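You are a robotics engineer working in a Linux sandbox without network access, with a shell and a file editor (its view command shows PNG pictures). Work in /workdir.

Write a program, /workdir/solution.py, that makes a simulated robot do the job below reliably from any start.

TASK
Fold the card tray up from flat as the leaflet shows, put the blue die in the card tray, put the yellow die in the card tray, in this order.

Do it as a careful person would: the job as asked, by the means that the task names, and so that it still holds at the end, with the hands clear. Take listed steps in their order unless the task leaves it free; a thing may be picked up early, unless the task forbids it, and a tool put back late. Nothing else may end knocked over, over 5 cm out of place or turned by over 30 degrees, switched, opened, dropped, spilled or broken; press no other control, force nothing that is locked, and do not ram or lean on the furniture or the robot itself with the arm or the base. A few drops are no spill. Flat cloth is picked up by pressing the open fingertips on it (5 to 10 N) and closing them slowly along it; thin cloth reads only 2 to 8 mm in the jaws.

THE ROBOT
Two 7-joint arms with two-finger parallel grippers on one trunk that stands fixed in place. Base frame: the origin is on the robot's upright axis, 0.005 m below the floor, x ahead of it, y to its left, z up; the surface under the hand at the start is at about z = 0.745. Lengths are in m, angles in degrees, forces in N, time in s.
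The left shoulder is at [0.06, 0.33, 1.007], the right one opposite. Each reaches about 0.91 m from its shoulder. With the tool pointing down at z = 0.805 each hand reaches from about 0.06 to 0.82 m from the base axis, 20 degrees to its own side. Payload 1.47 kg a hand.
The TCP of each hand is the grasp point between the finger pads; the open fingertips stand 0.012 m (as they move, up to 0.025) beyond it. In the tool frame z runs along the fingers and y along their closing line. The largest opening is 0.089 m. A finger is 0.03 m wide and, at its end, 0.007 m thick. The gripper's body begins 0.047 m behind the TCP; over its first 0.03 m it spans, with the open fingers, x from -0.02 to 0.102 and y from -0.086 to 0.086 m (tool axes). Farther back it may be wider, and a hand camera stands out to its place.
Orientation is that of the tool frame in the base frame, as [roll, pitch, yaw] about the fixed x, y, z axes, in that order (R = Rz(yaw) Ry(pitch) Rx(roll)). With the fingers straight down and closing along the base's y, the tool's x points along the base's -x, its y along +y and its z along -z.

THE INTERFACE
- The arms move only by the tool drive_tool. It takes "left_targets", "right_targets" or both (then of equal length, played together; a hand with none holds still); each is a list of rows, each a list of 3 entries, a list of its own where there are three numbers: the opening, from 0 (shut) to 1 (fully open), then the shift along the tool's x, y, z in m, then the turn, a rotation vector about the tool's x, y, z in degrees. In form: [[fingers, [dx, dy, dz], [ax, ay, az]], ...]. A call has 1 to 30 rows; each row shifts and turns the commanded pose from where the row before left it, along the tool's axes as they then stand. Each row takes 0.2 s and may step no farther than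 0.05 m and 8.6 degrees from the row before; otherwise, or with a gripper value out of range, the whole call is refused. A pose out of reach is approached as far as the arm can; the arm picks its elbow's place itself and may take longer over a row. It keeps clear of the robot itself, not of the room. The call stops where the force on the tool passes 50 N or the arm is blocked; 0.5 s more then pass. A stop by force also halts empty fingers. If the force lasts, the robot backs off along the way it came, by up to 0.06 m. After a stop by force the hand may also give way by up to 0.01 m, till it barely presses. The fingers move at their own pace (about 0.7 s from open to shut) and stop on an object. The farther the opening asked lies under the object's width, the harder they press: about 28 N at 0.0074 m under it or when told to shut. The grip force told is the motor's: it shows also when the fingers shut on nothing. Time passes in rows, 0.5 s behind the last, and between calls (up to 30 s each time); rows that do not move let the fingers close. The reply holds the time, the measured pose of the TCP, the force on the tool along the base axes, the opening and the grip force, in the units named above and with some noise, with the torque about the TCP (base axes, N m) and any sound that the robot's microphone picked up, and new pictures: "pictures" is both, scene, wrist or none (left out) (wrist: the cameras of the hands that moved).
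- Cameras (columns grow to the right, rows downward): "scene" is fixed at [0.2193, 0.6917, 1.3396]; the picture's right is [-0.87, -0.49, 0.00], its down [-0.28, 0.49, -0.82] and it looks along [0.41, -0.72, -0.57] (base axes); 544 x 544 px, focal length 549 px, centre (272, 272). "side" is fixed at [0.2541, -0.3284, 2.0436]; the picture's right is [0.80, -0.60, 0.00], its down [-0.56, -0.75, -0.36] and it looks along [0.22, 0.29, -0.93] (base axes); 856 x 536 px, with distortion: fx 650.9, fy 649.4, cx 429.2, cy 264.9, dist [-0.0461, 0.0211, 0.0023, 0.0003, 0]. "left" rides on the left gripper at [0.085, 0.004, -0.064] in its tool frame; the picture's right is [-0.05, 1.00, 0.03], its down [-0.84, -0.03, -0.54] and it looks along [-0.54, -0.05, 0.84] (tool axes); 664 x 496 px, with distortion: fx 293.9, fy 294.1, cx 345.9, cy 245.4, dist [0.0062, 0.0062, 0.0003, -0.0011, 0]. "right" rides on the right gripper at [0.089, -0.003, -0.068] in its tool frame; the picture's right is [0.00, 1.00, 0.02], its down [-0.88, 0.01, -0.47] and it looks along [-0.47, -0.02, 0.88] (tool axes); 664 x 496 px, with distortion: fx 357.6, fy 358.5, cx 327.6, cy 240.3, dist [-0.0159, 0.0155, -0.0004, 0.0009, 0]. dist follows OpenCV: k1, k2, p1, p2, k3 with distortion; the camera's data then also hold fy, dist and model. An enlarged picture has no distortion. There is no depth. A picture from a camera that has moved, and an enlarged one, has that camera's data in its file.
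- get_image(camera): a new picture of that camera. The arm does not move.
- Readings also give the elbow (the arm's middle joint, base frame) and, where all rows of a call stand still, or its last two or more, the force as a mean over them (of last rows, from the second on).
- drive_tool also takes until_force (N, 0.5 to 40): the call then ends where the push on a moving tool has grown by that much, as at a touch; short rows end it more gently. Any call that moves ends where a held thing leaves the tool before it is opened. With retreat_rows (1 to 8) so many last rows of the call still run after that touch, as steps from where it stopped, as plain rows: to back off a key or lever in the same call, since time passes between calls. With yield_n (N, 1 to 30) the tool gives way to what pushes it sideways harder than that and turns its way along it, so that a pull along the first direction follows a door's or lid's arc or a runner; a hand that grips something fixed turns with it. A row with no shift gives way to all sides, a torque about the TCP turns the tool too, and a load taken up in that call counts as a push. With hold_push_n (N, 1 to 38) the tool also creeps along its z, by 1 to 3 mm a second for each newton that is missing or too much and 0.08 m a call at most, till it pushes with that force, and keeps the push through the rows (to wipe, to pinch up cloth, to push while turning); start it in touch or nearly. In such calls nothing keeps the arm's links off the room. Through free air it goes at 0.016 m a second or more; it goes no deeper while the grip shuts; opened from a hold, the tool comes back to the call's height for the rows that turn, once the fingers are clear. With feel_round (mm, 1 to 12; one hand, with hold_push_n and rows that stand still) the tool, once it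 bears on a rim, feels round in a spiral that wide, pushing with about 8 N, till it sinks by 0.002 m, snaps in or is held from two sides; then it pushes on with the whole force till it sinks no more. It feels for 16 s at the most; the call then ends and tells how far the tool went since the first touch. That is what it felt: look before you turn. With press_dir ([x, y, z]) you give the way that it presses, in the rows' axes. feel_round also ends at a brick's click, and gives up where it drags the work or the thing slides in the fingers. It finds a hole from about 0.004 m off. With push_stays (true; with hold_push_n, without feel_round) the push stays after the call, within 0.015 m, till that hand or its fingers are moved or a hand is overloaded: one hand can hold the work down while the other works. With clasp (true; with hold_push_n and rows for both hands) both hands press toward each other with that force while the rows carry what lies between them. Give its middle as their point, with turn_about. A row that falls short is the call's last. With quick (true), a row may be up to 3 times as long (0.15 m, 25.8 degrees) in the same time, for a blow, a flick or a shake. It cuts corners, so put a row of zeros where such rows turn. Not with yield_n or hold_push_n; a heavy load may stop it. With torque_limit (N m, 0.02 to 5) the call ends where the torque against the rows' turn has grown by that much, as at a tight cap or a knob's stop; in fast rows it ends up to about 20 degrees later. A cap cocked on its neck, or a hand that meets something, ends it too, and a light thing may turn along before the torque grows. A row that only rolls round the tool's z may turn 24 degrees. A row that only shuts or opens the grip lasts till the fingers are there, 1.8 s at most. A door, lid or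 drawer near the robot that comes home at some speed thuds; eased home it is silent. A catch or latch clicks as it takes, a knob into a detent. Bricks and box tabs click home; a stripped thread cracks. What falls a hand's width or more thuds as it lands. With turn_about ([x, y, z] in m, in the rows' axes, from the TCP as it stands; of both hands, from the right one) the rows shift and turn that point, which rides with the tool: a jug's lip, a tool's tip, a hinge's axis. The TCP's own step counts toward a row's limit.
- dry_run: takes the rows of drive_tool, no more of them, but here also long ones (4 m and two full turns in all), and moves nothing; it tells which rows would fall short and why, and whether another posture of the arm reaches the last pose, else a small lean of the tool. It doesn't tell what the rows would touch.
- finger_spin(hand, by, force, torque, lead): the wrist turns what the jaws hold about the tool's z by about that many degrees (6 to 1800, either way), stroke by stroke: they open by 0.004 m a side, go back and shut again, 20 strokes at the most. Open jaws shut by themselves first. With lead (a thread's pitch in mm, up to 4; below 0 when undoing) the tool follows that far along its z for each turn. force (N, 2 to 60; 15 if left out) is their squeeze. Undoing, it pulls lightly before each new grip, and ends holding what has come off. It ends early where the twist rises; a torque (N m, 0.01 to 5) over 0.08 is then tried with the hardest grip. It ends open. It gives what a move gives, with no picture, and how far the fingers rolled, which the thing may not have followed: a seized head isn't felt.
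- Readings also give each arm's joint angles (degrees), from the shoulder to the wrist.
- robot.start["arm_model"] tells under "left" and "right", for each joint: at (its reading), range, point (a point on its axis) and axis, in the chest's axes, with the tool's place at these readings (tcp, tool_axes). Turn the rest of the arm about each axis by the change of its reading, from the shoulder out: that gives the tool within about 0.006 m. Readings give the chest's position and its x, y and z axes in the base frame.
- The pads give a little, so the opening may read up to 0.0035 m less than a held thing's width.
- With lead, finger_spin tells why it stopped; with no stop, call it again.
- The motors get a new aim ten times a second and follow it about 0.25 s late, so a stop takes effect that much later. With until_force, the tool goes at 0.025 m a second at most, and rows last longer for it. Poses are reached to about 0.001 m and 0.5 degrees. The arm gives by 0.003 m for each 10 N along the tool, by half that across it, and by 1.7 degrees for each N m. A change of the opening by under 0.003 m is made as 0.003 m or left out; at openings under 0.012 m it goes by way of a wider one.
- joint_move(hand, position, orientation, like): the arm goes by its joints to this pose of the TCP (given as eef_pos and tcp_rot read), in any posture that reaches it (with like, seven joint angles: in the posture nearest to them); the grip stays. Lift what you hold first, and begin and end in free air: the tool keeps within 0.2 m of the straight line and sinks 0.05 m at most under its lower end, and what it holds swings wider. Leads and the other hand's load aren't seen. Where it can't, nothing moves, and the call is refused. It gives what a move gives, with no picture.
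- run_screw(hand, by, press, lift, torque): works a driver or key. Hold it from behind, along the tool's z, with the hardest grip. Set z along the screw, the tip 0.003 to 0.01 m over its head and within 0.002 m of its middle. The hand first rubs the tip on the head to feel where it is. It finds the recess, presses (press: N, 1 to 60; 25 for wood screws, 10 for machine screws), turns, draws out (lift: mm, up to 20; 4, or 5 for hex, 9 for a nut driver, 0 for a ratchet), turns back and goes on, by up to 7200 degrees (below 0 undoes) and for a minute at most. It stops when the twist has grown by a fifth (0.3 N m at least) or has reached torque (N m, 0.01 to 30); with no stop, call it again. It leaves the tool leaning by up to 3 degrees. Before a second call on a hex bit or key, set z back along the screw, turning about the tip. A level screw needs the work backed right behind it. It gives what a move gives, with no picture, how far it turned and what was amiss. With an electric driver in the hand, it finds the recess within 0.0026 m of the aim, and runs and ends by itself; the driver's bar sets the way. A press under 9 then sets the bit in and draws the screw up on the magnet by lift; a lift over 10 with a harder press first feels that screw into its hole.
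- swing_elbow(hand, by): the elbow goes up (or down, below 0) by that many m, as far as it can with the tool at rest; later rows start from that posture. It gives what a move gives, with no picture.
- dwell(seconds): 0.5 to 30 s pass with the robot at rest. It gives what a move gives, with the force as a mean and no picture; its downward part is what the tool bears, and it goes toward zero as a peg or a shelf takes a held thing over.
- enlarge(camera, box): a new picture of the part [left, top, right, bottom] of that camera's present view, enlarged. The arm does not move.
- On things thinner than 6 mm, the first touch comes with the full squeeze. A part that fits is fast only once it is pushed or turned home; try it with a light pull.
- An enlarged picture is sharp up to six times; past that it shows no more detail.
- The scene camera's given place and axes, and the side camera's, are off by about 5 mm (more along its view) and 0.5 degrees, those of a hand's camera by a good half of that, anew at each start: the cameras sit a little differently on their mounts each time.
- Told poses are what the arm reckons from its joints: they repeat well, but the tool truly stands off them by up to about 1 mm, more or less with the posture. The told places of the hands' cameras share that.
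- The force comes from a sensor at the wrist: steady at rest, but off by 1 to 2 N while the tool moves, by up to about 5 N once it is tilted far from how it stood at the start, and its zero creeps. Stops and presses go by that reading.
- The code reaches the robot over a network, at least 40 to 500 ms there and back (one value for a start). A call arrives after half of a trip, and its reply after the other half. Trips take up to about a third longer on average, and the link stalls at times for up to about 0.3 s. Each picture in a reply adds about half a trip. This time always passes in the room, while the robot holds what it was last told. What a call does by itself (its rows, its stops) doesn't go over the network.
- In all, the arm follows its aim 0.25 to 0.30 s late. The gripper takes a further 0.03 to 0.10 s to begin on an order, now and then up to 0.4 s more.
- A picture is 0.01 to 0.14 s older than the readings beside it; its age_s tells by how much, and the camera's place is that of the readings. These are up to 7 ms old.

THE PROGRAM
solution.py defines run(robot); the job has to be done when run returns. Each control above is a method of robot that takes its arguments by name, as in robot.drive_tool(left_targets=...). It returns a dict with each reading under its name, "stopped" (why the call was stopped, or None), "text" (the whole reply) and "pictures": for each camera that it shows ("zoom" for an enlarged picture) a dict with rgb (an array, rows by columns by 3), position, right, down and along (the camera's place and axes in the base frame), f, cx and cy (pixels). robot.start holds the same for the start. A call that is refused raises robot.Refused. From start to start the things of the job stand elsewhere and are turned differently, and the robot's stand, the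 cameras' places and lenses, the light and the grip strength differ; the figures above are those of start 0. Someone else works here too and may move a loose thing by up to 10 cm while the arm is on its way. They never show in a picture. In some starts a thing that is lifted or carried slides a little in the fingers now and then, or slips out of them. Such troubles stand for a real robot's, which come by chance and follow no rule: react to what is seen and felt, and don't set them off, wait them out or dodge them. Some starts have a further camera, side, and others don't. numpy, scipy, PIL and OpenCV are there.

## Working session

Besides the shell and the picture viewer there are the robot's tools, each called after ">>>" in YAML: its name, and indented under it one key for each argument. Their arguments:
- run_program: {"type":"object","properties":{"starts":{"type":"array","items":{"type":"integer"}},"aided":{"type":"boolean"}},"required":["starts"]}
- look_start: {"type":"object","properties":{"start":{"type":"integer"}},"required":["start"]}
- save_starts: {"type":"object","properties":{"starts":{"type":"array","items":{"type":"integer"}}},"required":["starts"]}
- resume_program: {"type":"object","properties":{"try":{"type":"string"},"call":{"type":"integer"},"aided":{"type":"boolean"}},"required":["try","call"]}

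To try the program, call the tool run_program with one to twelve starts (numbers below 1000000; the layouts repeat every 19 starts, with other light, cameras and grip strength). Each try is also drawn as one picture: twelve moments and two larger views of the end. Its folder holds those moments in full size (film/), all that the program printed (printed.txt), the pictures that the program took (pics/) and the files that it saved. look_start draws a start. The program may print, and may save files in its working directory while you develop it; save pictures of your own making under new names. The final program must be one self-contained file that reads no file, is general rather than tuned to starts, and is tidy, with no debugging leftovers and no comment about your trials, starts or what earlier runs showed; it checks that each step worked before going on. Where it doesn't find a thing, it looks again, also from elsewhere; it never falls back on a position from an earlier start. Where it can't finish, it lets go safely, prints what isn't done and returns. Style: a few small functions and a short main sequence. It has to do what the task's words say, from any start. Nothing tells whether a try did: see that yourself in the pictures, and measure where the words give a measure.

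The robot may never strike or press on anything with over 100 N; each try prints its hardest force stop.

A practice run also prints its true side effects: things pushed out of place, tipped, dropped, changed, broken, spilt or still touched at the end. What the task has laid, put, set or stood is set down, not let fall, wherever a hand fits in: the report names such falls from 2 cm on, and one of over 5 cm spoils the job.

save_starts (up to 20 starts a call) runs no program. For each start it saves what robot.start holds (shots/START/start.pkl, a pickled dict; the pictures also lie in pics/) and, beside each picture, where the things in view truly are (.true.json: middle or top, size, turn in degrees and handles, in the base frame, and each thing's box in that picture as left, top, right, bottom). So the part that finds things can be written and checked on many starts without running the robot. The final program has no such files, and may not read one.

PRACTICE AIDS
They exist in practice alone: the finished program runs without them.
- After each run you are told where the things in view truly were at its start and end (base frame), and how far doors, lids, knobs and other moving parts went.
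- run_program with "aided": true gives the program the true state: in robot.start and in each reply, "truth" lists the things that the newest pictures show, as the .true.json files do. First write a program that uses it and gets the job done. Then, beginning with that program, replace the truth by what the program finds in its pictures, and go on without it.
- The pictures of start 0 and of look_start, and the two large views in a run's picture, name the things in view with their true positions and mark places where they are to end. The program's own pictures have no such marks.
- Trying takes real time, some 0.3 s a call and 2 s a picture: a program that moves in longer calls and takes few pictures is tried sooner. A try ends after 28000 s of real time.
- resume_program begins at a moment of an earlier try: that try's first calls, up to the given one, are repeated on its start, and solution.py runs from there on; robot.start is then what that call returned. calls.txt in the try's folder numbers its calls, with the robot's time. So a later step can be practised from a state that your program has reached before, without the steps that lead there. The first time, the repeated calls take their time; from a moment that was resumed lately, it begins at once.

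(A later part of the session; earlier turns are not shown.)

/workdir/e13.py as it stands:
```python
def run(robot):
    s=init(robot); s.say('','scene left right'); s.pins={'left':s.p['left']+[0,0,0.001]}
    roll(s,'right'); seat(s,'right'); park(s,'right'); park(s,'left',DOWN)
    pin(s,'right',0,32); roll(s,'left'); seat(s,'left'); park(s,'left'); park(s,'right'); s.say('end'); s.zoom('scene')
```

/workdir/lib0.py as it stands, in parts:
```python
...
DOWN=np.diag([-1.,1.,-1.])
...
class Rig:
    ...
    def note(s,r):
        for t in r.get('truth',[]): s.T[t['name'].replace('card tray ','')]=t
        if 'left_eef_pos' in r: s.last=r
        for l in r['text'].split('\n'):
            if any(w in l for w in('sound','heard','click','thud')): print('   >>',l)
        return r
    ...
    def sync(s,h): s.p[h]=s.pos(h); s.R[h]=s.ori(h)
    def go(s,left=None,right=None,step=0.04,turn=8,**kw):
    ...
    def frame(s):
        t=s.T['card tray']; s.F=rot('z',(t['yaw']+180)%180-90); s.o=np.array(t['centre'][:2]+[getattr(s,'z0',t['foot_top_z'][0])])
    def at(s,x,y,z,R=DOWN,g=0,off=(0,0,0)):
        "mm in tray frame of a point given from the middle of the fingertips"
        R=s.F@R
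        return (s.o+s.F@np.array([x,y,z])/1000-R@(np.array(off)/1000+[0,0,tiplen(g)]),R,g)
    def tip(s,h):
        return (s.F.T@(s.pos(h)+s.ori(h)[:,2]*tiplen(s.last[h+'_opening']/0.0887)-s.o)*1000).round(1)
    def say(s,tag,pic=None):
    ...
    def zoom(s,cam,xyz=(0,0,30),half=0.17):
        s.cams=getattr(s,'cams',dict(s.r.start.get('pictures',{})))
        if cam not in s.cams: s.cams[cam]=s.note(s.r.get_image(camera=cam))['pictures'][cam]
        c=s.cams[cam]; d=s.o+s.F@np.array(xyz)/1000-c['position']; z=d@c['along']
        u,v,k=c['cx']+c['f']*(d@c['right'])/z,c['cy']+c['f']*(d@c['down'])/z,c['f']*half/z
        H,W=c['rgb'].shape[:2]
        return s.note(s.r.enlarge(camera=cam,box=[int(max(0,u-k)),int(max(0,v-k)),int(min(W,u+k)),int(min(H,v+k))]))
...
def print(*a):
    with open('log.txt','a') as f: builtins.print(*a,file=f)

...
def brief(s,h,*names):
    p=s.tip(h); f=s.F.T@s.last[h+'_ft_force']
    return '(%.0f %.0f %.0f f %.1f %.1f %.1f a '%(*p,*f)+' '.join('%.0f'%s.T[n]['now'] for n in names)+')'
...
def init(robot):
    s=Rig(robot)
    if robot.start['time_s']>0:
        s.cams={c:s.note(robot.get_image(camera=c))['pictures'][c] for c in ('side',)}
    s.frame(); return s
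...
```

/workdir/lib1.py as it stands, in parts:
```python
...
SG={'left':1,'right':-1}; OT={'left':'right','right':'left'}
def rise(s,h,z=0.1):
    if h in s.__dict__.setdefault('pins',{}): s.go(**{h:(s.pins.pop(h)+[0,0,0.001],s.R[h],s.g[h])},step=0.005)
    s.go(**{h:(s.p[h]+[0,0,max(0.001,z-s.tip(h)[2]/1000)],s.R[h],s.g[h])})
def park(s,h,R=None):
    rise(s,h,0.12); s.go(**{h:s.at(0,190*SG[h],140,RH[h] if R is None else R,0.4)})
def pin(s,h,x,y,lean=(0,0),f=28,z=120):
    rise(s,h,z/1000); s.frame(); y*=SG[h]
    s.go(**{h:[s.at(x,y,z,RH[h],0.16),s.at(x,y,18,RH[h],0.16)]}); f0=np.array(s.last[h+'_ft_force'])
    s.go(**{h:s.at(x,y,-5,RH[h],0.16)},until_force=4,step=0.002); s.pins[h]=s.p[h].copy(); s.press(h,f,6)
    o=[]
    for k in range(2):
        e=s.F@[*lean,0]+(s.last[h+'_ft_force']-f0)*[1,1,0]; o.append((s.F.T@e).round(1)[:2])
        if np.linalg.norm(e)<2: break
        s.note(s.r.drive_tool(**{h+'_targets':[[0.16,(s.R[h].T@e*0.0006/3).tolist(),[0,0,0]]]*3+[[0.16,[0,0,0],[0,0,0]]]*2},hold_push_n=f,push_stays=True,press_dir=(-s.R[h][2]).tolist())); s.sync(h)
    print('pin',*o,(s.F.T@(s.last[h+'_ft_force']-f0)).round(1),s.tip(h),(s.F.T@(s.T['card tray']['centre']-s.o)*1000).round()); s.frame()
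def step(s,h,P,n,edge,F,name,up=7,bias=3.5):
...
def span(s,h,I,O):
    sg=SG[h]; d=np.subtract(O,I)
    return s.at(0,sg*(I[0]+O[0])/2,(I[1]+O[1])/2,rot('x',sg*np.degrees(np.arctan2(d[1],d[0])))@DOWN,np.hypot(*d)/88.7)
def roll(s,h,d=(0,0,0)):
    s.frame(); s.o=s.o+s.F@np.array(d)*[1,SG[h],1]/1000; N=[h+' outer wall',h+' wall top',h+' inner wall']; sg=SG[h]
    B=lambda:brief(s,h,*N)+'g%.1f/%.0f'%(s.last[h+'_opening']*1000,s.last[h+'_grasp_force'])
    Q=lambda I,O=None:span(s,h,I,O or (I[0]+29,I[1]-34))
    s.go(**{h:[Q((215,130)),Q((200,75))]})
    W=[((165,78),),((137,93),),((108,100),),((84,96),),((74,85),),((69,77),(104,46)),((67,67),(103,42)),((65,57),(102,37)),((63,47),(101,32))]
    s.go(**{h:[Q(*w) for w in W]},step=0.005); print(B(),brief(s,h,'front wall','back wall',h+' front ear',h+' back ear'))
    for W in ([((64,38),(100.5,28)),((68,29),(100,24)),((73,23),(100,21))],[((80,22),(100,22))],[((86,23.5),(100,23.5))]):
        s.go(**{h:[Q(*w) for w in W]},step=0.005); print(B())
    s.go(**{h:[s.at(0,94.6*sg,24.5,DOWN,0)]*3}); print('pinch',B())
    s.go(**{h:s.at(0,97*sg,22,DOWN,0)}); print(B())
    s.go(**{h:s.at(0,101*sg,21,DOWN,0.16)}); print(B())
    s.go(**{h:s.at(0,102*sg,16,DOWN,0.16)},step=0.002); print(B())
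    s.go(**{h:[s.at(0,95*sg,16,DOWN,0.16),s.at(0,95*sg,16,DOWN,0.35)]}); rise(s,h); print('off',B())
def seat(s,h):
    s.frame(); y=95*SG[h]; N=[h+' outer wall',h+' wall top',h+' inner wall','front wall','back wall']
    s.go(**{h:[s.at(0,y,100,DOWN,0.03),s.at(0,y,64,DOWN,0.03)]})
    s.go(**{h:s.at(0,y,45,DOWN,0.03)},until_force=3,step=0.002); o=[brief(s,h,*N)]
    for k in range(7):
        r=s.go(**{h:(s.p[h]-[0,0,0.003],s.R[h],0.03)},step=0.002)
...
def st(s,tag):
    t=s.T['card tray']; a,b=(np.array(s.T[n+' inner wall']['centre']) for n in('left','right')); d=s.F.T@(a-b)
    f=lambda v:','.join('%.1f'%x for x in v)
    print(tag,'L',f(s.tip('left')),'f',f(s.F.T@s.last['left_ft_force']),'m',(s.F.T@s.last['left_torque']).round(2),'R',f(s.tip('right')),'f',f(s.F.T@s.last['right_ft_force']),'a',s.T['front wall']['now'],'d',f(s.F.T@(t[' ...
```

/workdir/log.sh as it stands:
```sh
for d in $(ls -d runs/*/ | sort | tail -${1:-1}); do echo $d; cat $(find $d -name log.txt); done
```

>>> resume_program:
  try: "runs/022_start3"
  call: 135
  aided: true

```text
start 3: the program ran to its end; ended at 377 s after 70 calls; force stops 0; side effects: none; picture: runs/024_start3/film.png
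truly, at the start (base frame, m): card tray middle [0.494, 0.032, 0.738], turned -88.0 degrees; blue die middle [0.572, 0.286, 0.749], turned 62.0 degrees; card tray inside top [0.498, 0.032, 0.739], turned -88.0 degrees; yellow die middle [0.551, -0.357, 0.747], turned -157.0 degrees; card tray left inner wall middle [0.488, 0.216, 0.738], turned to 0.0 degrees (shut 90.0, open 0.0); card tray left wall top middle [0.489, 0.187, 0.738], turned to 0.0 degrees (shut 90.0, open 0.0); card tray left outer wall middle [0.49, 0.157, 0.738], turned to 0.0 degrees (shut 90.0, open 0.0); card tray left front ear middle [0.403, 0.151, 0.738], turned to 0.0 degrees (shut 90.0, open 0.0); card tray left back ear middle [0.577, 0.157, 0.738], turned to 0.0 degrees (shut 90.0, open 0.0); card tray right inner wall middle [0.5, -0.152, 0.738], turned to 0.0 degrees (shut 90.0, open 0.0); card tray right front ear middle [0.412, -0.093, 0.738], turned to 0.0 degrees (shut 90.0, open 0.0); card tray right wall top middle [0.499, -0.123, 0.738], turned to 0.0 degrees (shut 90.0, open 0.0); card tray right outer wall middle [0.498, -0.093, 0.738], turned to 0.0 degrees (shut 90.0, open 0.0); card tray right back ear middle [0.585, -0.087, 0.738], turned to 0.0 degrees (shut 90.0, open 0.0); card tray front wall middle [0.406, 0.029, 0.738], turned to 0.0 degrees (shut 90.0, open 0.0); card tray back wall middle [0.582, 0.035, 0.738], turned to 0.0 degrees (shut 90.0, open 0.0)
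truly, at the end (base frame, m): card tray middle [0.487, 0.032, 0.738], turned -89.0 degrees; blue die middle [0.572, 0.286, 0.749], turned 62.0 degrees; card tray inside top [0.491, 0.032, 0.739], turned -89.0 degrees; yellow die middle [0.551, -0.357, 0.747], turned -157.0 degrees; card tray right inner wall middle [0.489, -0.081, 0.796], turned to 63.5 degrees (shut 90.0, open 0.0); card tray right wall top middle [0.49, -0.103, 0.779], turned to 39.1 degrees (shut 90.0, open 0.0); card tray left wall top middle [0.485, 0.128, 0.791], turned to 93.6 degrees (shut 90.0, open 0.0); card tray right outer wall middle [0.489, -0.085, 0.757], turned to 45.7 degrees (shut 90.0, open 0.0); card tray left outer wall middle [0.485, 0.131, 0.764], turned to 89.5 degrees (shut 90.0, open 0.0); card tray left inner wall middle [0.485, 0.124, 0.764], turned to 85.6 degrees (shut 90.0, open 0.0); card tray right back ear middle [0.524, -0.065, 0.764], turned to 84.2 degrees (shut 90.0, open 0.0); card tray right front ear middle [0.454, -0.066, 0.764], turned to 84.7 degrees (shut 90.0, open 0.0); card tray left back ear middle [0.521, 0.128, 0.764], turned to 89.5 degrees (shut 90.0, open 0.0); card tray left front ear middle [0.45, 0.127, 0.764], turned to 89.5 degrees (shut 90.0, open 0.0); card tray back wall middle [0.55, 0.034, 0.764], turned to 87.6 degrees (shut 90.0, open 0.0); card tray front wall middle [0.425, 0.031, 0.764], turned to 88.0 degrees (shut 90.0, open 0.0)
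truly, parts that move: card tray left inner wall turns from 90 (shut) to 0 (open) degrees: 0 at the start, 0 to 109.5 on the way, 85.6 at the end; card tray left wall top turns from 90 (shut) to 0 (open) degrees: 0 at the start, 0 to 98 on the way, 93.6 at the end; card tray left outer wall turns from 90 (shut) to 0 (open) degrees: 0 at the start, 0 to 90.6 on the way, 89.5 at the end; card tray left front ear turns from 90 (shut) to 0 (open) degrees: 0 at the start, -27.9 to 146.1 on the way, 89.5 at the end; card tray left back ear turns from 90 (shut) to 0 (open) degrees: 0 at the start, -1.1 to 146.2 on the way, 89.5 at the end; card tray right inner wall turns from 90 (shut) to 0 (open) degrees: 0 at the start, 0 to 111 on the way, 63.5 at the end; card tray right front ear turns from 90 (shut) to 0 (open) degrees: 0 at the start, -27.9 to 147.7 on the way, 84.7 at the end; card tray right wall top turns from 90 (shut) to 0 (open) degrees: 0 at the start, 0 to 71.7 on the way, 39.1 at the end
```

```bash
cd /workdir && sh log.sh
```

```text
runs/024_start3/
 |L 0.3,40.9,10.7 f -1.0,-0.6,28.1 |R 1.9,-190.2,139.5 f -0.2,-0.5,-0.9 |FB 83 79 l:e 85 85 w 48 10 1 r:e 87 83 w 48 10 1 | 0,0,2 -89.0 0 gap 999 t 269
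(-0 -83 40 f -1.0 -1.3 4.0 a 92 72 35)g41.3/1 (-0 -83 40 f -1.0 -1.3 4.0 a 83 82 101 99)
(-0 -87 22 f -0.4 -1.5 -0.1 a 88 71 81)g27.6/1
(-0 -91 22 f -1.0 -2.5 -3.1 a 90 72 93)g18.7/3
(-0 -94 23 f -1.0 -1.1 -1.8 a 89 71 99)g14.9/3
pinch (-0 -96 23 f 0.1 -2.6 -2.3 a 90 69 111)g9.2/22
(-0 -96 23 f 0.0 1.1 1.6 a 90 69 111)g9.2/22
(-0 -99 21 f 1.6 4.9 -1.7 a 90 69 111)g15.1/2
(-0 -99 18 f 0.3 4.2 2.4 a 90 69 111)g15.1/2
off (-0 -96 100 f 0.1 -0.2 -0.9 a 52 39 64)g31.2/0
(-0 -94 59 f 0.3 0.2 -0.4 a 52 44 74 83 83) (1 -86 55 f -4.8 2.9 29.2 a 59 40 80 86 86) (-0 -94 83 f 0.1 -0.0 -1.1 a 52 39 64 86 84) None
pin [-7.1 -7.3] [-2.3 -0.6] [ 0.9  1.6 28.7] [  0.5 -32.   10. ] [ 1. -1.  2.]
(-4 84 28 f 0.3 -0.9 3.5 a 90 94 34)g41.5/1 (-4 84 28 f 0.3 -0.9 3.5 a 86 85 90 90)
(-4 88 10 f -0.9 -5.0 3.8 a 90 98 60)g28.1/2
(-4 88 12 f -0.4 -7.3 5.6 a 89 93 68)g24.0/12
(-4 92 12 f 0.1 -8.3 3.6 a 89 75 96)g16.8/8
pinch (-4 96 13 f 0.3 -6.2 2.6 a 90 71 110)g9.2/28
(-4 95 13 f -2.3 -7.2 9.4 a 90 71 109)g9.2/27
(-4 99 8 f 1.4 -10.3 -0.1 a 90 79 101)g16.1/4
   >> heard: click, click
(-4 99 6 f -0.8 -9.9 6.4 a 90 80 100)g16.1/5
off (-2 98 99 f -0.1 -0.3 0.2 a 90 80 99)g30.7/0
(-3 97 57 f 0.3 -0.2 2.6 a 90 86 93 88 87) (-3 94 56 f -12.7 6.6 45.6 a 91 94 87 88 88) (-3 97 80 f -0.1 -0.3 0.1 a 90 94 86 88 88) None
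end |L 0.9,189.7,139.9 f 0.4,-0.3,0.2 |R 0.3,-190.8,139.5 f -0.2,-0.6,-1.2 |FB 88 88 l:e 90 90 w 90 94 86 r:e 85 84 w 46 39 64 | 0,0,2 -89.0 0 gap 20 t 377
```

```bash
cd /workdir
sed -n 135,152p runs/024_start3/calls.txt | tr '\n' ';'
cat > e14.py <<'EOF'
def run(robot):
    s=init(robot); s.say('','scene left right'); h='right'; sg=-1; N=[h+' outer wall',h+' wall top',h+' inner wall','front wall','back wall']
    B=lambda:brief(s,h,*N)+'g%.1f/%.0f'%(s.last[h+'_opening']*1000,s.last[h+'_grasp_force'])
    print(B())
    for y,z in((101,24),(104,24),(106,22),(106,19),(106,16),(106,13),(106,10)):
        s.go(**{h:s.at(0,y*sg,z,DOWN,0.18)},step=0.002); print(y,z,B())
    s.go(**{h:[s.at(0,95*sg,16,DOWN,0.18),s.at(0,95*sg,16,DOWN,0.35)]}); rise(s,h); print('off',B()); s.say('')
EOF
cat lib0.py lib1.py e14.py > solution.py
```

```text
135 269.3 s drive_tool;136 269.5 s get_image;137 269.8 s get_image;138 270.0 s get_image;139 270.3 s get_image;140 275.0 s drive_tool;141 282.3 s drive_tool;142 284.4 s drive_tool;143 286.6 s drive_tool;144 287.5 s drive_tool;145 289.0 s drive_tool;146 290.4 s drive_tool;147 291.7 s drive_tool;148 292.6 s drive_tool;149 294.0 s drive_tool;150 295.3 s drive_tool;151 296.6 s drive_tool;152 297.9 s drive_tool;
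```

>>> resume_program:
  try: "runs/024_start3"
  call: 146
  aided: true

```text
start 3: the program ran to its end; ended at 303 s after 13 calls; force stops 1, the hardest at 50 N; side effects: card tray is still touched; picture: runs/025_start3/film.png
truly, at the start (base frame, m): card tray middle [0.494, 0.032, 0.738], turned -88.0 degrees; blue die middle [0.572, 0.286, 0.749], turned 62.0 degrees; card tray inside top [0.498, 0.032, 0.739], turned -88.0 degrees; yellow die middle [0.551, -0.357, 0.747], turned -157.0 degrees; card tray left inner wall middle [0.488, 0.216, 0.738], turned to 0.0 degrees (shut 90.0, open 0.0); card tray left wall top middle [0.489, 0.187, 0.738], turned to 0.0 degrees (shut 90.0, open 0.0); card tray left outer wall middle [0.49, 0.157, 0.738], turned to 0.0 degrees (shut 90.0, open 0.0); card tray left front ear middle [0.403, 0.151, 0.738], turned to 0.0 degrees (shut 90.0, open 0.0); card tray left back ear middle [0.577, 0.157, 0.738], turned to 0.0 degrees (shut 90.0, open 0.0); card tray right inner wall middle [0.5, -0.152, 0.738], turned to 0.0 degrees (shut 90.0, open 0.0); card tray right front ear middle [0.412, -0.093, 0.738], turned to 0.0 degrees (shut 90.0, open 0.0); card tray right wall top middle [0.499, -0.123, 0.738], turned to 0.0 degrees (shut 90.0, open 0.0); card tray right outer wall middle [0.498, -0.093, 0.738], turned to 0.0 degrees (shut 90.0, open 0.0); card tray right back ear middle [0.585, -0.087, 0.738], turned to 0.0 degrees (shut 90.0, open 0.0); card tray front wall middle [0.406, 0.029, 0.738], turned to 0.0 degrees (shut 90.0, open 0.0); card tray back wall middle [0.582, 0.035, 0.738], turned to 0.0 degrees (shut 90.0, open 0.0)
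truly, at the end (base frame, m): card tray middle [0.489, 0.021, 0.738], turned -89.0 degrees; blue die middle [0.572, 0.286, 0.749], turned 62.0 degrees; card tray inside top [0.493, 0.021, 0.739], turned -89.0 degrees; yellow die middle [0.551, -0.357, 0.747], turned -157.0 degrees; card tray left back ear middle [0.524, 0.119, 0.766], turned to 85.0 degrees (shut 90.0, open 0.0); card tray left front ear middle [0.449, 0.118, 0.766], turned to 84.7 degrees (shut 90.0, open 0.0); card tray left outer wall middle [0.486, 0.137, 0.757], turned to 47.1 degrees (shut 90.0, open 0.0); card tray right inner wall middle [0.491, -0.087, 0.798], turned to 62.4 degrees (shut 90.0, open 0.0); card tray left wall top middle [0.486, 0.157, 0.78], turned to 9.5 degrees (shut 90.0, open 0.0); card tray right wall top middle [0.491, -0.11, 0.783], turned to 39.2 degrees (shut 90.0, open 0.0); card tray back wall middle [0.553, 0.022, 0.764], turned to 83.0 degrees (shut 90.0, open 0.0); card tray front wall middle [0.424, 0.02, 0.764], turned to 83.2 degrees (shut 90.0, open 0.0); card tray left inner wall middle [0.486, 0.173, 0.804], turned to 1.3 degrees (shut 90.0, open 0.0); card tray right front ear middle [0.453, -0.076, 0.766], turned to 86.7 degrees (shut 90.0, open 0.0); card tray right back ear middle [0.528, -0.076, 0.766], turned to 83.4 degrees (shut 90.0, open 0.0); card tray right outer wall middle [0.491, -0.094, 0.759], turned to 51.8 degrees (shut 90.0, open 0.0)
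truly, parts that move: card tray left inner wall turns from 90 (shut) to 0 (open) degrees: 0 at the start, 0 to 1.4 on the way, 1.3 at the end; card tray left wall top turns from 90 (shut) to 0 (open) degrees: 0 at the start, 0 to 9.6 on the way, 9.5 at the end; card tray left outer wall turns from 90 (shut) to 0 (open) degrees: 0 at the start, 0 to 47.9 on the way, 47.1 at the end; card tray left front ear turns from 90 (shut) to 0 (open) degrees: 0 at the start, 0 to 84.9 on the way, 84.7 at the end; card tray left back ear turns from 90 (shut) to 0 (open) degrees: 0 at the start, 0 to 85.2 on the way, 85 at the end; card tray right inner wall turns from 90 (shut) to 0 (open) degrees: 0 at the start, 0 to 107.9 on the way, 62.4 at the end; card tray right front ear turns from 90 (shut) to 0 (open) degrees: 0 at the start, 0 to 101.4 on the way, 86.7 at the end; card tray right wall top turns from 90 (shut) to 0 (open) degrees: 0 at the start, 0 to 71.7 on the way, 39.2 at the end
```

```bash
cd /workdir && sh log.sh
```

```text
runs/025_start3/
 |L 0.5,40.9,10.7 f -1.4,-0.2,27.1 |R 0.1,-93.4,22.7 f -1.0,-1.1,-1.8 |FB 83 83 l:e 85 85 w 48 10 1 r:e 89 90 w 89 71 99 | 0,0,2 -89.0 0 gap 999 t 290
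(0 -93 23 f -1.0 -1.1 -1.8 a 89 71 99 83 83)g14.9/3
   stopped: stopped in row 3 (left hand): the force on the tool passed its limit at 50 N (the readings are from after the stop); the commanded pose is now the measured one
101 24 (1 -93 25 f 0.0 0.9 0.5 a 89 69 96 83 83)g17.5/1
104 24 (-1 -104 23 f 0.0 1.9 -0.7 a 89 68 102 83 83)g17.3/0
106 22 (-0 -106 21 f 0.0 1.9 0.8 a 89 69 104 83 83)g17.3/1
106 19 (-0 -106 17 f 0.0 1.4 0.5 a 89 69 104 83 83)g17.3/1
106 16 (-0 -106 15 f -0.2 1.2 0.2 a 90 69 106 83 83)g16.8/1
106 13 (-1 -107 12 f 0.2 1.4 0.3 a 90 68 107 83 83)g16.8/0
106 10 (-1 -107 8 f -0.4 1.2 0.1 a 90 68 108 83 83)g16.8/0
off (-1 -96 100 f 0.2 -0.4 -0.9 a 52 39 62 83 83)g30.7/0
 |L 0.6,41.9,11.0 f -0.4,1.2,4.6 |R -0.6,-96.2,100.4 f 0.2,-0.4,-0.9 |FB 83 83 l:e 85 85 w 47 10 1 r:e 87 90 w 52 39 62 | 1,-10,2 -89.0 0 gap 31 t 303
```

```bash
cd /workdir && sed -i "s/print(y,z,B())/print(y,z,B(),s.last['left_ft_force'],s.last.get('left_still pressing with'))/" e14.py && cat lib0.py lib1.py e14.py > solution.py
```

```text
(no output)
```

>>> resume_program:
  try: "runs/024_start3"
  call: 147
  aided: true

```text
start 3: the program ran to its end; ended at 303 s after 13 calls; force stops 0; side effects: card tray is still touched; picture: runs/026_start3/film.png
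truly, at the start (base frame, m): card tray middle [0.494, 0.032, 0.738], turned -88.0 degrees; blue die middle [0.572, 0.286, 0.749], turned 62.0 degrees; card tray inside top [0.498, 0.032, 0.739], turned -88.0 degrees; yellow die middle [0.551, -0.357, 0.747], turned -157.0 degrees; card tray left inner wall middle [0.488, 0.216, 0.738], turned to 0.0 degrees (shut 90.0, open 0.0); card tray left wall top middle [0.489, 0.187, 0.738], turned to 0.0 degrees (shut 90.0, open 0.0); card tray left outer wall middle [0.49, 0.157, 0.738], turned to 0.0 degrees (shut 90.0, open 0.0); card tray left front ear middle [0.403, 0.151, 0.738], turned to 0.0 degrees (shut 90.0, open 0.0); card tray left back ear middle [0.577, 0.157, 0.738], turned to 0.0 degrees (shut 90.0, open 0.0); card tray right inner wall middle [0.5, -0.152, 0.738], turned to 0.0 degrees (shut 90.0, open 0.0); card tray right front ear middle [0.412, -0.093, 0.738], turned to 0.0 degrees (shut 90.0, open 0.0); card tray right wall top middle [0.499, -0.123, 0.738], turned to 0.0 degrees (shut 90.0, open 0.0); card tray right outer wall middle [0.498, -0.093, 0.738], turned to 0.0 degrees (shut 90.0, open 0.0); card tray right back ear middle [0.585, -0.087, 0.738], turned to 0.0 degrees (shut 90.0, open 0.0); card tray front wall middle [0.406, 0.029, 0.738], turned to 0.0 degrees (shut 90.0, open 0.0); card tray back wall middle [0.582, 0.035, 0.738], turned to 0.0 degrees (shut 90.0, open 0.0)
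truly, at the end (base frame, m): card tray middle [0.488, 0.031, 0.738], turned -89.0 degrees; blue die middle [0.572, 0.286, 0.749], turned 62.0 degrees; card tray inside top [0.492, 0.031, 0.739], turned -89.0 degrees; yellow die middle [0.551, -0.357, 0.747], turned -157.0 degrees; card tray left front ear middle [0.449, 0.127, 0.766], turned to 84.9 degrees (shut 90.0, open 0.0); card tray left back ear middle [0.524, 0.128, 0.766], turned to 85.2 degrees (shut 90.0, open 0.0); card tray left outer wall middle [0.486, 0.147, 0.758], turned to 47.9 degrees (shut 90.0, open 0.0); card tray right inner wall middle [0.49, -0.076, 0.796], turned to 67.0 degrees (shut 90.0, open 0.0); card tray left wall top middle [0.486, 0.166, 0.78], turned to 9.6 degrees (shut 90.0, open 0.0); card tray front wall middle [0.424, 0.03, 0.764], turned to 83.3 degrees (shut 90.0, open 0.0); card tray back wall middle [0.553, 0.032, 0.764], turned to 83.2 degrees (shut 90.0, open 0.0); card tray right wall top middle [0.49, -0.1, 0.783], turned to 39.1 degrees (shut 90.0, open 0.0); card tray right front ear middle [0.452, -0.066, 0.766], turned to 86.7 degrees (shut 90.0, open 0.0); card tray right back ear middle [0.528, -0.067, 0.766], turned to 83.3 degrees (shut 90.0, open 0.0); card tray left inner wall middle [0.486, 0.182, 0.805], turned to 1.4 degrees (shut 90.0, open 0.0); card tray right outer wall middle [0.49, -0.084, 0.759], turned to 51.8 degrees (shut 90.0, open 0.0)
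truly, parts that move: card tray left inner wall turns from 90 (shut) to 0 (open) degrees: 0 at the start, 0 to 1.4 on the way, 1.4 at the end; card tray left wall top turns from 90 (shut) to 0 (open) degrees: 0 at the start, 0 to 9.6 on the way, 9.6 at the end; card tray left outer wall turns from 90 (shut) to 0 (open) degrees: 0 at the start, 0 to 47.9 on the way, 47.9 at the end; card tray left front ear turns from 90 (shut) to 0 (open) degrees: 0 at the start, 0 to 84.9 on the way, 84.9 at the end; card tray left back ear turns from 90 (shut) to 0 (open) degrees: 0 at the start, 0 to 85.2 on the way, 85.2 at the end; card tray right inner wall turns from 90 (shut) to 0 (open) degrees: 0 at the start, 0 to 115.1 on the way, 67 at the end; card tray right front ear turns from 90 (shut) to 0 (open) degrees: 0 at the start, 0 to 89.7 on the way, 86.7 at the end; card tray right wall top turns from 90 (shut) to 0 (open) degrees: 0 at the start, 0 to 71.4 on the way, 39.1 at the end
```

```bash
cd /workdir && sh log.sh
```

```text
runs/026_start3/
 |L 0.5,41.0,10.7 f -1.4,-0.4,27.1 |R -0.0,-95.8,23.0 f 0.1,-2.6,-2.3 |FB 83 83 l:e 85 85 w 48 10 1 r:e 90 90 w 90 69 111 | 0,0,2 -89.0 0 gap 999 t 292
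(-0 -96 23 f 0.1 -2.6 -2.3 a 90 69 111 83 83)g9.2/22
101 24 (-0 -97 26 f 1.0 3.4 -2.5 a 90 64 111 83 83)g16.8/2 [-1.5, -0.2, 27.2] 28
104 24 (-0 -100 26 f -0.1 4.2 -2.4 a 90 65 115 83 83)g17.3/2 [-1.3, -0.2, 27.1] 28
106 22 (-0 -100 26 f -0.7 5.7 0.3 a 90 65 115 83 83)g17.3/2 [-1.1, -0.5, 27.0] 28
106 19 (0 -100 24 f -0.4 5.2 2.6 a 90 65 115 83 83)g17.3/2 [-1.3, -0.5, 27.0] 28
106 16 (0 -100 21 f 0.7 5.5 2.6 a 90 66 114 83 83)g17.3/3 [-1.1, -0.5, 26.8] 28
106 13 (1 -100 18 f 0.9 5.5 2.5 a 90 66 114 83 83)g17.3/2 [-1.2, -0.5, 26.9] 28
106 10 (0 -100 15 f 0.7 5.5 2.8 a 90 66 113 83 83)g17.3/3 [-1.4, -0.4, 27.1] 28
off (-0 -95 100 f 0.2 -0.0 -0.9 a 52 39 67 83 83)g31.2/0
 |L 0.6,40.8,10.7 f -1.3,-0.3,27.0 |R -0.2,-94.6,99.9 f 0.2,-0.0,-0.9 |FB 83 83 l:e 85 85 w 48 10 1 r:e 87 83 w 52 39 67 | 0,0,2 -89.0 0 gap 32 t 303
```

```bash
cd /workdir && cat > e14.py <<'EOF'
def run(robot):
    s=init(robot); s.say('','scene left right'); h='right'; sg=-1; N=[h+' outer wall',h+' wall top',h+' inner wall','front wall','back wall']
    B=lambda:brief(s,h,*N)+'g%.1f/%.0f'%(s.last[h+'_opening']*1000,s.last[h+'_grasp_force'])
    print(B())
    for z in(20,16,13,10,7,4,1):
        s.go(**{h:s.at(-(23-z)*.25,(97+(23-z)*.15)*sg,z,DOWN,0)},step=0.002); print(z,B(),s.last['left_ft_force'])
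        if s.last[h+'_ft_force'][2]>38 or s.tip(h)[2]<9: break
    s.go(**{h:s.at(0,96*sg,s.tip(h)[2]-4,DOWN,0)}); print(B())
    s.go(**{h:[(s.p[h],s.R[h],0.35)]*2}); rise(s,h); print('off',B()); s.say('')
EOF
cat lib0.py lib1.py e14.py > solution.py
```

```text
(no output)
```

>>> resume_program:
  try: "runs/024_start3"
  call: 147
  aided: true

```text
start 3: the program ran to its end; ended at 305 s after 14 calls; force stops 0; side effects: card tray is still touched; picture: runs/027_start3/film.png
truly, at the start (base frame, m): card tray middle [0.494, 0.032, 0.738], turned -88.0 degrees; blue die middle [0.572, 0.286, 0.749], turned 62.0 degrees; card tray inside top [0.498, 0.032, 0.739], turned -88.0 degrees; yellow die middle [0.551, -0.357, 0.747], turned -157.0 degrees; card tray left inner wall middle [0.488, 0.216, 0.738], turned to 0.0 degrees (shut 90.0, open 0.0); card tray left wall top middle [0.489, 0.187, 0.738], turned to 0.0 degrees (shut 90.0, open 0.0); card tray left outer wall middle [0.49, 0.157, 0.738], turned to 0.0 degrees (shut 90.0, open 0.0); card tray left front ear middle [0.403, 0.151, 0.738], turned to 0.0 degrees (shut 90.0, open 0.0); card tray left back ear middle [0.577, 0.157, 0.738], turned to 0.0 degrees (shut 90.0, open 0.0); card tray right inner wall middle [0.5, -0.152, 0.738], turned to 0.0 degrees (shut 90.0, open 0.0); card tray right front ear middle [0.412, -0.093, 0.738], turned to 0.0 degrees (shut 90.0, open 0.0); card tray right wall top middle [0.499, -0.123, 0.738], turned to 0.0 degrees (shut 90.0, open 0.0); card tray right outer wall middle [0.498, -0.093, 0.738], turned to 0.0 degrees (shut 90.0, open 0.0); card tray right back ear middle [0.585, -0.087, 0.738], turned to 0.0 degrees (shut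 90.0, open 0.0); card tray front wall middle [0.406, 0.029, 0.738], turned to 0.0 degrees (shut 90.0, open 0.0); card tray back wall middle [0.582, 0.035, 0.738], turned to 0.0 degrees (shut 90.0, open 0.0)
truly, at the end (base frame, m): card tray middle [0.488, 0.031, 0.738], turned -89.0 degrees; blue die middle [0.572, 0.286, 0.749], turned 62.0 degrees; card tray inside top [0.492, 0.031, 0.739], turned -89.0 degrees; yellow die middle [0.551, -0.357, 0.747], turned -157.0 degrees; card tray left front ear middle [0.449, 0.128, 0.766], turned to 84.9 degrees (shut 90.0, open 0.0); card tray left back ear middle [0.524, 0.129, 0.766], turned to 85.2 degrees (shut 90.0, open 0.0); card tray right inner wall middle [0.49, -0.076, 0.797], turned to 65.4 degrees (shut 90.0, open 0.0); card tray left outer wall middle [0.486, 0.147, 0.758], turned to 47.9 degrees (shut 90.0, open 0.0); card tray left wall top middle [0.486, 0.167, 0.78], turned to 9.6 degrees (shut 90.0, open 0.0); card tray right wall top middle [0.491, -0.1, 0.783], turned to 39.1 degrees (shut 90.0, open 0.0); card tray front wall middle [0.424, 0.03, 0.764], turned to 83.4 degrees (shut 90.0, open 0.0); card tray back wall middle [0.553, 0.032, 0.764], turned to 83.3 degrees (shut 90.0, open 0.0); card tray right front ear middle [0.452, -0.066, 0.766], turned to 86.7 degrees (shut 90.0, open 0.0); card tray right back ear middle [0.528, -0.067, 0.766], turned to 83.3 degrees (shut 90.0, open 0.0); card tray right outer wall middle [0.49, -0.084, 0.759], turned to 51.8 degrees (shut 90.0, open 0.0); card tray left inner wall middle [0.486, 0.182, 0.805], turned to 1.4 degrees (shut 90.0, open 0.0)
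truly, parts that move: card tray left inner wall turns from 90 (shut) to 0 (open) degrees: 0 at the start, 0 to 1.4 on the way, 1.4 at the end; card tray left wall top turns from 90 (shut) to 0 (open) degrees: 0 at the start, 0 to 9.6 on the way, 9.6 at the end; card tray left outer wall turns from 90 (shut) to 0 (open) degrees: 0 at the start, 0 to 47.9 on the way, 47.9 at the end; card tray left front ear turns from 90 (shut) to 0 (open) degrees: 0 at the start, 0 to 84.9 on the way, 84.9 at the end; card tray left back ear turns from 90 (shut) to 0 (open) degrees: 0 at the start, 0 to 85.2 on the way, 85.2 at the end; card tray right inner wall turns from 90 (shut) to 0 (open) degrees: 0 at the start, 0 to 111.1 on the way, 65.4 at the end; card tray right front ear turns from 90 (shut) to 0 (open) degrees: 0 at the start, 0 to 89.7 on the way, 86.7 at the end; card tray right wall top turns from 90 (shut) to 0 (open) degrees: 0 at the start, 0 to 71.4 on the way, 39.1 at the end
```

```bash
cd /workdir && sh log.sh
```

```text
runs/027_start3/
 |L 0.5,41.0,10.7 f -1.4,-0.4,27.1 |R -0.0,-95.8,23.0 f 0.1,-2.6,-2.3 |FB 83 83 l:e 85 85 w 48 10 1 r:e 90 90 w 90 69 111 | 0,0,2 -89.0 0 gap 999 t 292
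(-0 -96 23 f 0.1 -2.6 -2.3 a 90 69 111 83 83)g9.2/22
20 (0 -96 23 f 0.3 -1.5 2.6 a 90 69 111 83 83)g9.2/22 [-1.3, -0.1, 27.1]
16 (0 -96 23 f -1.0 -2.7 9.6 a 90 69 111 83 83)g9.2/22 [-1.1, -0.3, 26.7]
13 (0 -96 23 f -0.1 -4.0 15.1 a 90 69 111 83 83)g9.2/22 [-0.9, -0.3, 26.7]
10 (0 -96 23 f -2.7 -6.7 21.6 a 90 69 111 83 83)g9.2/22 [-1.0, -0.1, 26.5]
7 (0 -96 23 f -2.4 -6.8 24.8 a 90 69 111 83 83)g9.2/22 [-1.0, -0.4, 26.3]
4 (0 -96 22 f -2.9 -7.3 29.5 a 90 70 110 83 83)g9.2/22 [-0.5, -0.4, 26.2]
1 (0 -95 20 f -0.8 -7.0 30.1 a 90 70 110 83 83)g9.2/23 [-0.8, -0.2, 26.4]
(0 -96 20 f -3.0 -6.4 4.2 a 90 71 109 83 83)g9.2/22
off (-0 -94 96 f -0.0 -0.2 -0.7 a 52 39 65 83 83)g31.2/0
 |L 0.5,41.1,10.7 f -1.6,0.2,27.7 |R -0.5,-94.4,96.4 f -0.0,-0.2,-0.7 |FB 83 83 l:e 85 85 w 48 10 1 r:e 87 83 w 52 39 65 | 0,0,2 -89.0 0 gap 32 t 305
```

```bash
cd /workdir
python - <<'EOF'
t=open('/workdir/lib1.py').read()
a=t.index('def roll'); b=t.index('def st(')
t=t[:a]+'''def roll(s,h,d=(0,0,0)):
    s.frame(); s.o=s.o+s.F@np.array(d)*[1,SG[h],1]/1000; N=[h+' outer wall',h+' wall top',h+' inner wall','front wall','back wall',h+' front ear',h+' back ear']; sg=SG[h]
    B=lambda:brief(s,h,*N)+'g%.1f/%.0f'%(s.last[h+'_opening']*1000,s.last[h+'_grasp_force'])
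    Q=lambda I,O=None:span(s,h,I,O or (I[0]+31,I[1]-32))
    s.go(**{h:[Q((215,130)),Q((200,75))]})
    def do(*W): s.go(**{h:[Q(w[:2],w[2:]) for w in W]},step=0.005); print(W[-1],B())
    do((165,78),(137,93),(108,100),(84,96),(75,85),(74,78)); do((88,69),(104,57)); s.note(s.r.dwell(seconds=8)); print(B())
    do((88,64),(74,66)); do((66,58,102,37)); do((65,48,101,32)); do((66,39,100.5,28),(69,30,100,24),(75,23,100,21)); do((81,22,100,22),(86,23.5,100,23.5))
    s.go(**{h:[s.at(0,94.6*sg,24.5,DOWN,0)]*3}); print('pinch',B())
    s.go(**{h:s.at(0,102*sg,21,DOWN,0)}); print(B())
    s.go(**{h:[s.at(0,107*sg,20,DOWN,0.16),s.at(0,108*sg,12,DOWN,0.16)]},step=0.004); print(B())
    s.go(**{h:[s.at(0,95*sg,14,DOWN,0.16),s.at(0,95*sg,16,DOWN,0.35)]},step=0.005); rise(s,h); print('off',B())
def seat(s,h):
    s.frame(); y=95*SG[h]; N=[h+' outer wall',h+' wall top',h+' inner wall','front wall','back wall']
    s.go(**{h:[s.at(0,y,100,DOWN,0.03),s.at(0,y,64,DOWN,0.03)]})
    s.go(**{h:s.at(0,y,45,DOWN,0.03)},until_force=3,step=0.002); o=[brief(s,h,*N)]
    r=s.go(**{h:(s.p[h]-[0,0,0.014],s.R[h],0.03)},step=0.002)
    o.append(brief(s,h,*N)); rise(s,h); print(*o,brief(s,h,*N),r.get('heard'))
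'''+t[b:]
t=t.replace("""s.go(**{h:(s.pins.pop(h)+[0,0,0.001],s.R[h],s.g[h])},step=0.005)""","""s.go(**{h:(s.p[h]-s.pins.pop(h)+[0,0,0.018],s.R[h],s.g[h])},step=0.005); s.sync(h)""")
t=t.replace("s.pins[h]=s.p[h].copy()","s.pins[h]=np.zeros(3)").replace("        if np.linalg.norm(e)<2: break\n","        if np.linalg.norm(e)<2: break\n        s.pins[h]+=e*0.0006\n")
open('/workdir/lib1.py','w').write(t)
EOF
sed -i "s/s.pins={'left':s.p\['left'\]+\[0,0,0.001\]}/s.pins={'left':np.zeros(3)}/" e13.py; cat lib0.py lib1.py e13.py > solution.py
```

```text
(no output)
```

>>> resume_program:
  try: "runs/022_start3"
  call: 135
  aided: true

```text
start 3: the program ran to its end; ended at 395 s after 67 calls; force stops 0; side effects: none; picture: runs/028_start3/film.png
truly, at the start (base frame, m): card tray middle [0.494, 0.032, 0.738], turned -88.0 degrees; blue die middle [0.572, 0.286, 0.749], turned 62.0 degrees; card tray inside top [0.498, 0.032, 0.739], turned -88.0 degrees; yellow die middle [0.551, -0.357, 0.747], turned -157.0 degrees; card tray left inner wall middle [0.488, 0.216, 0.738], turned to 0.0 degrees (shut 90.0, open 0.0); card tray left wall top middle [0.489, 0.187, 0.738], turned to 0.0 degrees (shut 90.0, open 0.0); card tray left outer wall middle [0.49, 0.157, 0.738], turned to 0.0 degrees (shut 90.0, open 0.0); card tray left front ear middle [0.403, 0.151, 0.738], turned to 0.0 degrees (shut 90.0, open 0.0); card tray left back ear middle [0.577, 0.157, 0.738], turned to 0.0 degrees (shut 90.0, open 0.0); card tray right inner wall middle [0.5, -0.152, 0.738], turned to 0.0 degrees (shut 90.0, open 0.0); card tray right front ear middle [0.412, -0.093, 0.738], turned to 0.0 degrees (shut 90.0, open 0.0); card tray right wall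 top middle [0.499, -0.123, 0.738], turned to 0.0 degrees (shut 90.0, open 0.0); card tray right outer wall middle [0.498, -0.093, 0.738], turned to 0.0 degrees (shut 90.0, open 0.0); card tray right back ear middle [0.585, -0.087, 0.738], turned to 0.0 degrees (shut 90.0, open 0.0); card tray front wall middle [0.406, 0.029, 0.738], turned to 0.0 degrees (shut 90.0, open 0.0); card tray back wall middle [0.582, 0.035, 0.738], turned to 0.0 degrees (shut 90.0, open 0.0)
truly, at the end (base frame, m): card tray middle [0.486, 0.034, 0.738], turned -89.0 degrees; blue die middle [0.572, 0.286, 0.749], turned 62.0 degrees; card tray inside top [0.49, 0.034, 0.739], turned -89.0 degrees; yellow die middle [0.551, -0.357, 0.747], turned -157.0 degrees; card tray right inner wall middle [0.488, -0.093, 0.807], turned to 15.0 degrees (shut 90.0, open 0.0); card tray left inner wall middle [0.483, 0.155, 0.807], turned to 10.1 degrees (shut 90.0, open 0.0); card tray right wall top middle [0.488, -0.101, 0.78], turned to 47.8 degrees (shut 90.0, open 0.0); card tray left wall top middle [0.483, 0.167, 0.78], turned to 57.9 degrees (shut 90.0, open 0.0); card tray right outer wall middle [0.488, -0.083, 0.757], turned to 46.1 degrees (shut 90.0, open 0.0); card tray left outer wall middle [0.483, 0.15, 0.757], turned to 46.8 degrees (shut 90.0, open 0.0); card tray right back ear middle [0.525, -0.064, 0.766], turned to 83.3 degrees (shut 90.0, open 0.0); card tray right front ear middle [0.451, -0.065, 0.765], turned to 84.6 degrees (shut 90.0, open 0.0); card tray left back ear middle [0.52, 0.131, 0.766], turned to 85.3 degrees (shut 90.0, open 0.0); card tray left front ear middle [0.447, 0.13, 0.765], turned to 84.9 degrees (shut 90.0, open 0.0); card tray back wall middle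 [0.55, 0.035, 0.764], turned to 84.5 degrees (shut 90.0, open 0.0); card tray front wall middle [0.422, 0.032, 0.764], turned to 86.0 degrees (shut 90.0, open 0.0)
truly, parts that move: card tray left inner wall turns from 90 (shut) to 0 (open) degrees: 0 at the start, 0 to 25.4 on the way, 10.1 at the end; card tray left wall top turns from 90 (shut) to 0 (open) degrees: 0 at the start, 0 to 103.2 on the way, 57.9 at the end; card tray left outer wall turns from 90 (shut) to 0 (open) degrees: 0 at the start, 0 to 92.2 on the way, 46.8 at the end; card tray left front ear turns from 90 (shut) to 0 (open) degrees: 0 at the start, 0 to 107.4 on the way, 84.9 at the end; card tray left back ear turns from 90 (shut) to 0 (open) degrees: 0 at the start, 0 to 105.3 on the way, 85.3 at the end; card tray right inner wall turns from 90 (shut) to 0 (open) degrees: 0 at the start, 0 to 33 on the way, 15 at the end; card tray right front ear turns from 90 (shut) to 0 (open) degrees: 0 at the start, 0 to 120.1 on the way, 84.6 at the end; card tray right wall top turns from 90 (shut) to 0 (open) degrees: 0 at the start, 0 to 86 on the way, 47.8 at the end
```

```bash
cd /workdir && sh log.sh
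```

```text
runs/028_start3/
 |L 0.3,40.9,10.7 f -1.0,-0.6,28.1 |R 1.9,-190.2,139.5 f -0.2,-0.5,-0.9 |FB 83 79 l:e 85 85 w 48 10 1 r:e 87 83 w 48 10 1 | 0,0,2 -89.0 0 gap 999 t 269
(74, 78) (0 -89 63 f -1.0 -0.9 2.7 a 91 37 12 83 79 93 93)g45.1/2
(104, 57) (-1 -119 40 f -0.6 -1.1 -0.1 a 89 17 2 83 79 89 89)g44.9/1
(-0 -119 40 f -0.2 -1.1 -0.8 a 89 17 2 83 79 89 89)g44.4/0
(74, 66) (1 -92 48 f -0.7 -3.6 -0.5 a 92 27 4 82 79 108 102)g46.4/0
(66, 58, 102, 37) (0 -85 48 f -0.7 -3.2 1.0 a 93 36 8 82 79 113 104)g43.7/0
(65, 48, 101, 32) (1 -84 43 f -1.1 -4.9 6.2 a 93 35 7 82 79 115 104)g42.0/2
(75, 23, 100, 21) (2 -89 29 f -3.3 -8.6 17.0 a 93 69 8 82 79 120 107)g33.1/16
(86, 23.5, 100, 23.5) (2 -90 29 f 0.2 -1.1 10.1 a 93 69 12 82 79 119 107)g33.6/16
pinch (2 -92 30 f 0.4 1.3 10.3 a 90 72 12 82 79 93 99)g33.6/16
(2 -98 28 f 0.3 1.9 13.7 a 83 77 15 82 80 88 88)g34.3/17
(1 -100 21 f -0.0 11.3 12.5 a 81 73 33 82 81 88 88)g33.1/13
off (0 -95 96 f 0.3 -0.3 -1.0 a 55 44 15 82 82 87 83)g31.2/0
(0 -94 62 f -0.4 -0.2 0.5 a 49 85 27 82 82) (0 -89 59 f -3.1 2.8 17.7 a 55 82 31 83 82) (-0 -96 89 f -0.1 -0.2 -0.7 a 61 57 18 83 82) None
pin [-7.3 -7.3] [-0.4  1.3] [-0.4  1.3 27.4] [  0.6 -32.7  10.2] [1. 1. 2.]
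(74, 78) (1 90 63 f 0.3 0.6 4.2 a 90 36 12 83 82 90 90)g45.1/2
(104, 57) (1 120 40 f 0.5 0.9 1.2 a 88 17 2 83 82 89 89)g44.9/0
(1 120 40 f 0.8 0.9 0.3 a 88 17 2 83 82 89 89)g44.9/0
(74, 66) (1 92 49 f 0.2 3.8 0.3 a 92 27 4 83 82 103 102)g46.4/0
(66, 58, 102, 37) (1 85 48 f -0.0 3.4 2.6 a 92 36 8 83 82 107 105)g43.7/0
(65, 48, 101, 32) (1 84 42 f -0.1 2.4 5.6 a 92 36 8 83 82 105 103)g42.4/2
(75, 23, 100, 21) (2 88 29 f -2.5 7.3 17.2 a 92 72 7 82 82 102 100)g33.6/14
(86, 23.5, 100, 23.5) (2 91 28 f 0.7 -0.5 8.6 a 91 76 10 82 82 96 98)g34.0/14
pinch (1 93 28 f -1.8 -0.7 8.8 a 87 81 8 83 82 90 91)g34.0/13
(1 98 26 f -0.7 -3.6 11.8 a 82 88 8 83 83 88 88)g34.8/14
(2 101 20 f -1.4 -8.1 15.3 a 79 82 25 84 84 88 88)g34.0/13
off (0 95 97 f 0.1 -0.4 0.3 a 54 49 10 84 84 85 85)g30.4/1
(-0 95 59 f -0.7 -0.9 2.0 a 30 101 20 84 84) (0 93 56 f -7.7 2.8 24.3 a 31 103 20 86 86) (-0 95 88 f -0.1 0.0 -0.1 a 47 58 10 86 84) None
end |L 0.1,190.3,139.8 f 0.4,-0.0,0.2 |R 0.4,-189.5,139.8 f -0.1,0.7,-0.8 |FB 86 84 l:e 85 85 w 47 58 10 r:e 85 83 w 46 48 15 | 0,0,2 -89.0 0 gap 24 t 394
```

```bash
cd /workdir
python - <<'EOF'
t=open('/workdir/lib1.py').read()
a=t.index("    s.go(**{h:[Q((215,130))"); b=t.index("do((66,39,100.5,28)")
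t=t[:a]+'''    def do(*W): s.go(**{h:[Q(w[:2],w[2:]) for w in W]},step=0.005); print(W[-1],B())
    if hooked:
        s.go(**{h:Q((100,165),(150,110))}); do((100,85,150,30)); do((78,85,125,28),(64,85,110,32)); do((64,74,103,40))
    else:
        s.go(**{h:[Q((215,130)),Q((200,75))]}); do((165,78),(137,93),(108,100),(84,96),(74,85),(69,77,104,46),(67,67,103,42))
    do((66,57,102,37)); do((66,48,101,32)); '''+t[b:]
t=t.replace("def roll(s,h,d=(0,0,0)):","def roll(s,h,hooked=False,d=(0,0,0)):").replace("(I[0]+31,I[1]-32)","(I[0]+29,I[1]-34)")
open('/workdir/lib1.py','w').write(t)
EOF
tail -3 runs/028_start3/calls.txt
cat > e15.py <<'EOF'
def run(robot):
    s=init(robot); s.say('','scene left right'); park(s,'right',DOWN)
    pin(s,'left',0,36); roll(s,'right',True); seat(s,'right'); park(s,'right'); park(s,'left',DOWN)
    pin(s,'right',0,32); roll(s,'left',True); seat(s,'left'); park(s,'left'); park(s,'right'); s.say('end'); s.zoom('scene')
EOF
cat lib0.py lib1.py e15.py > solution.py
```

```text
200 394.2 s drive_tool
201 394.4 s get_image
202 394.6 s enlarge
```

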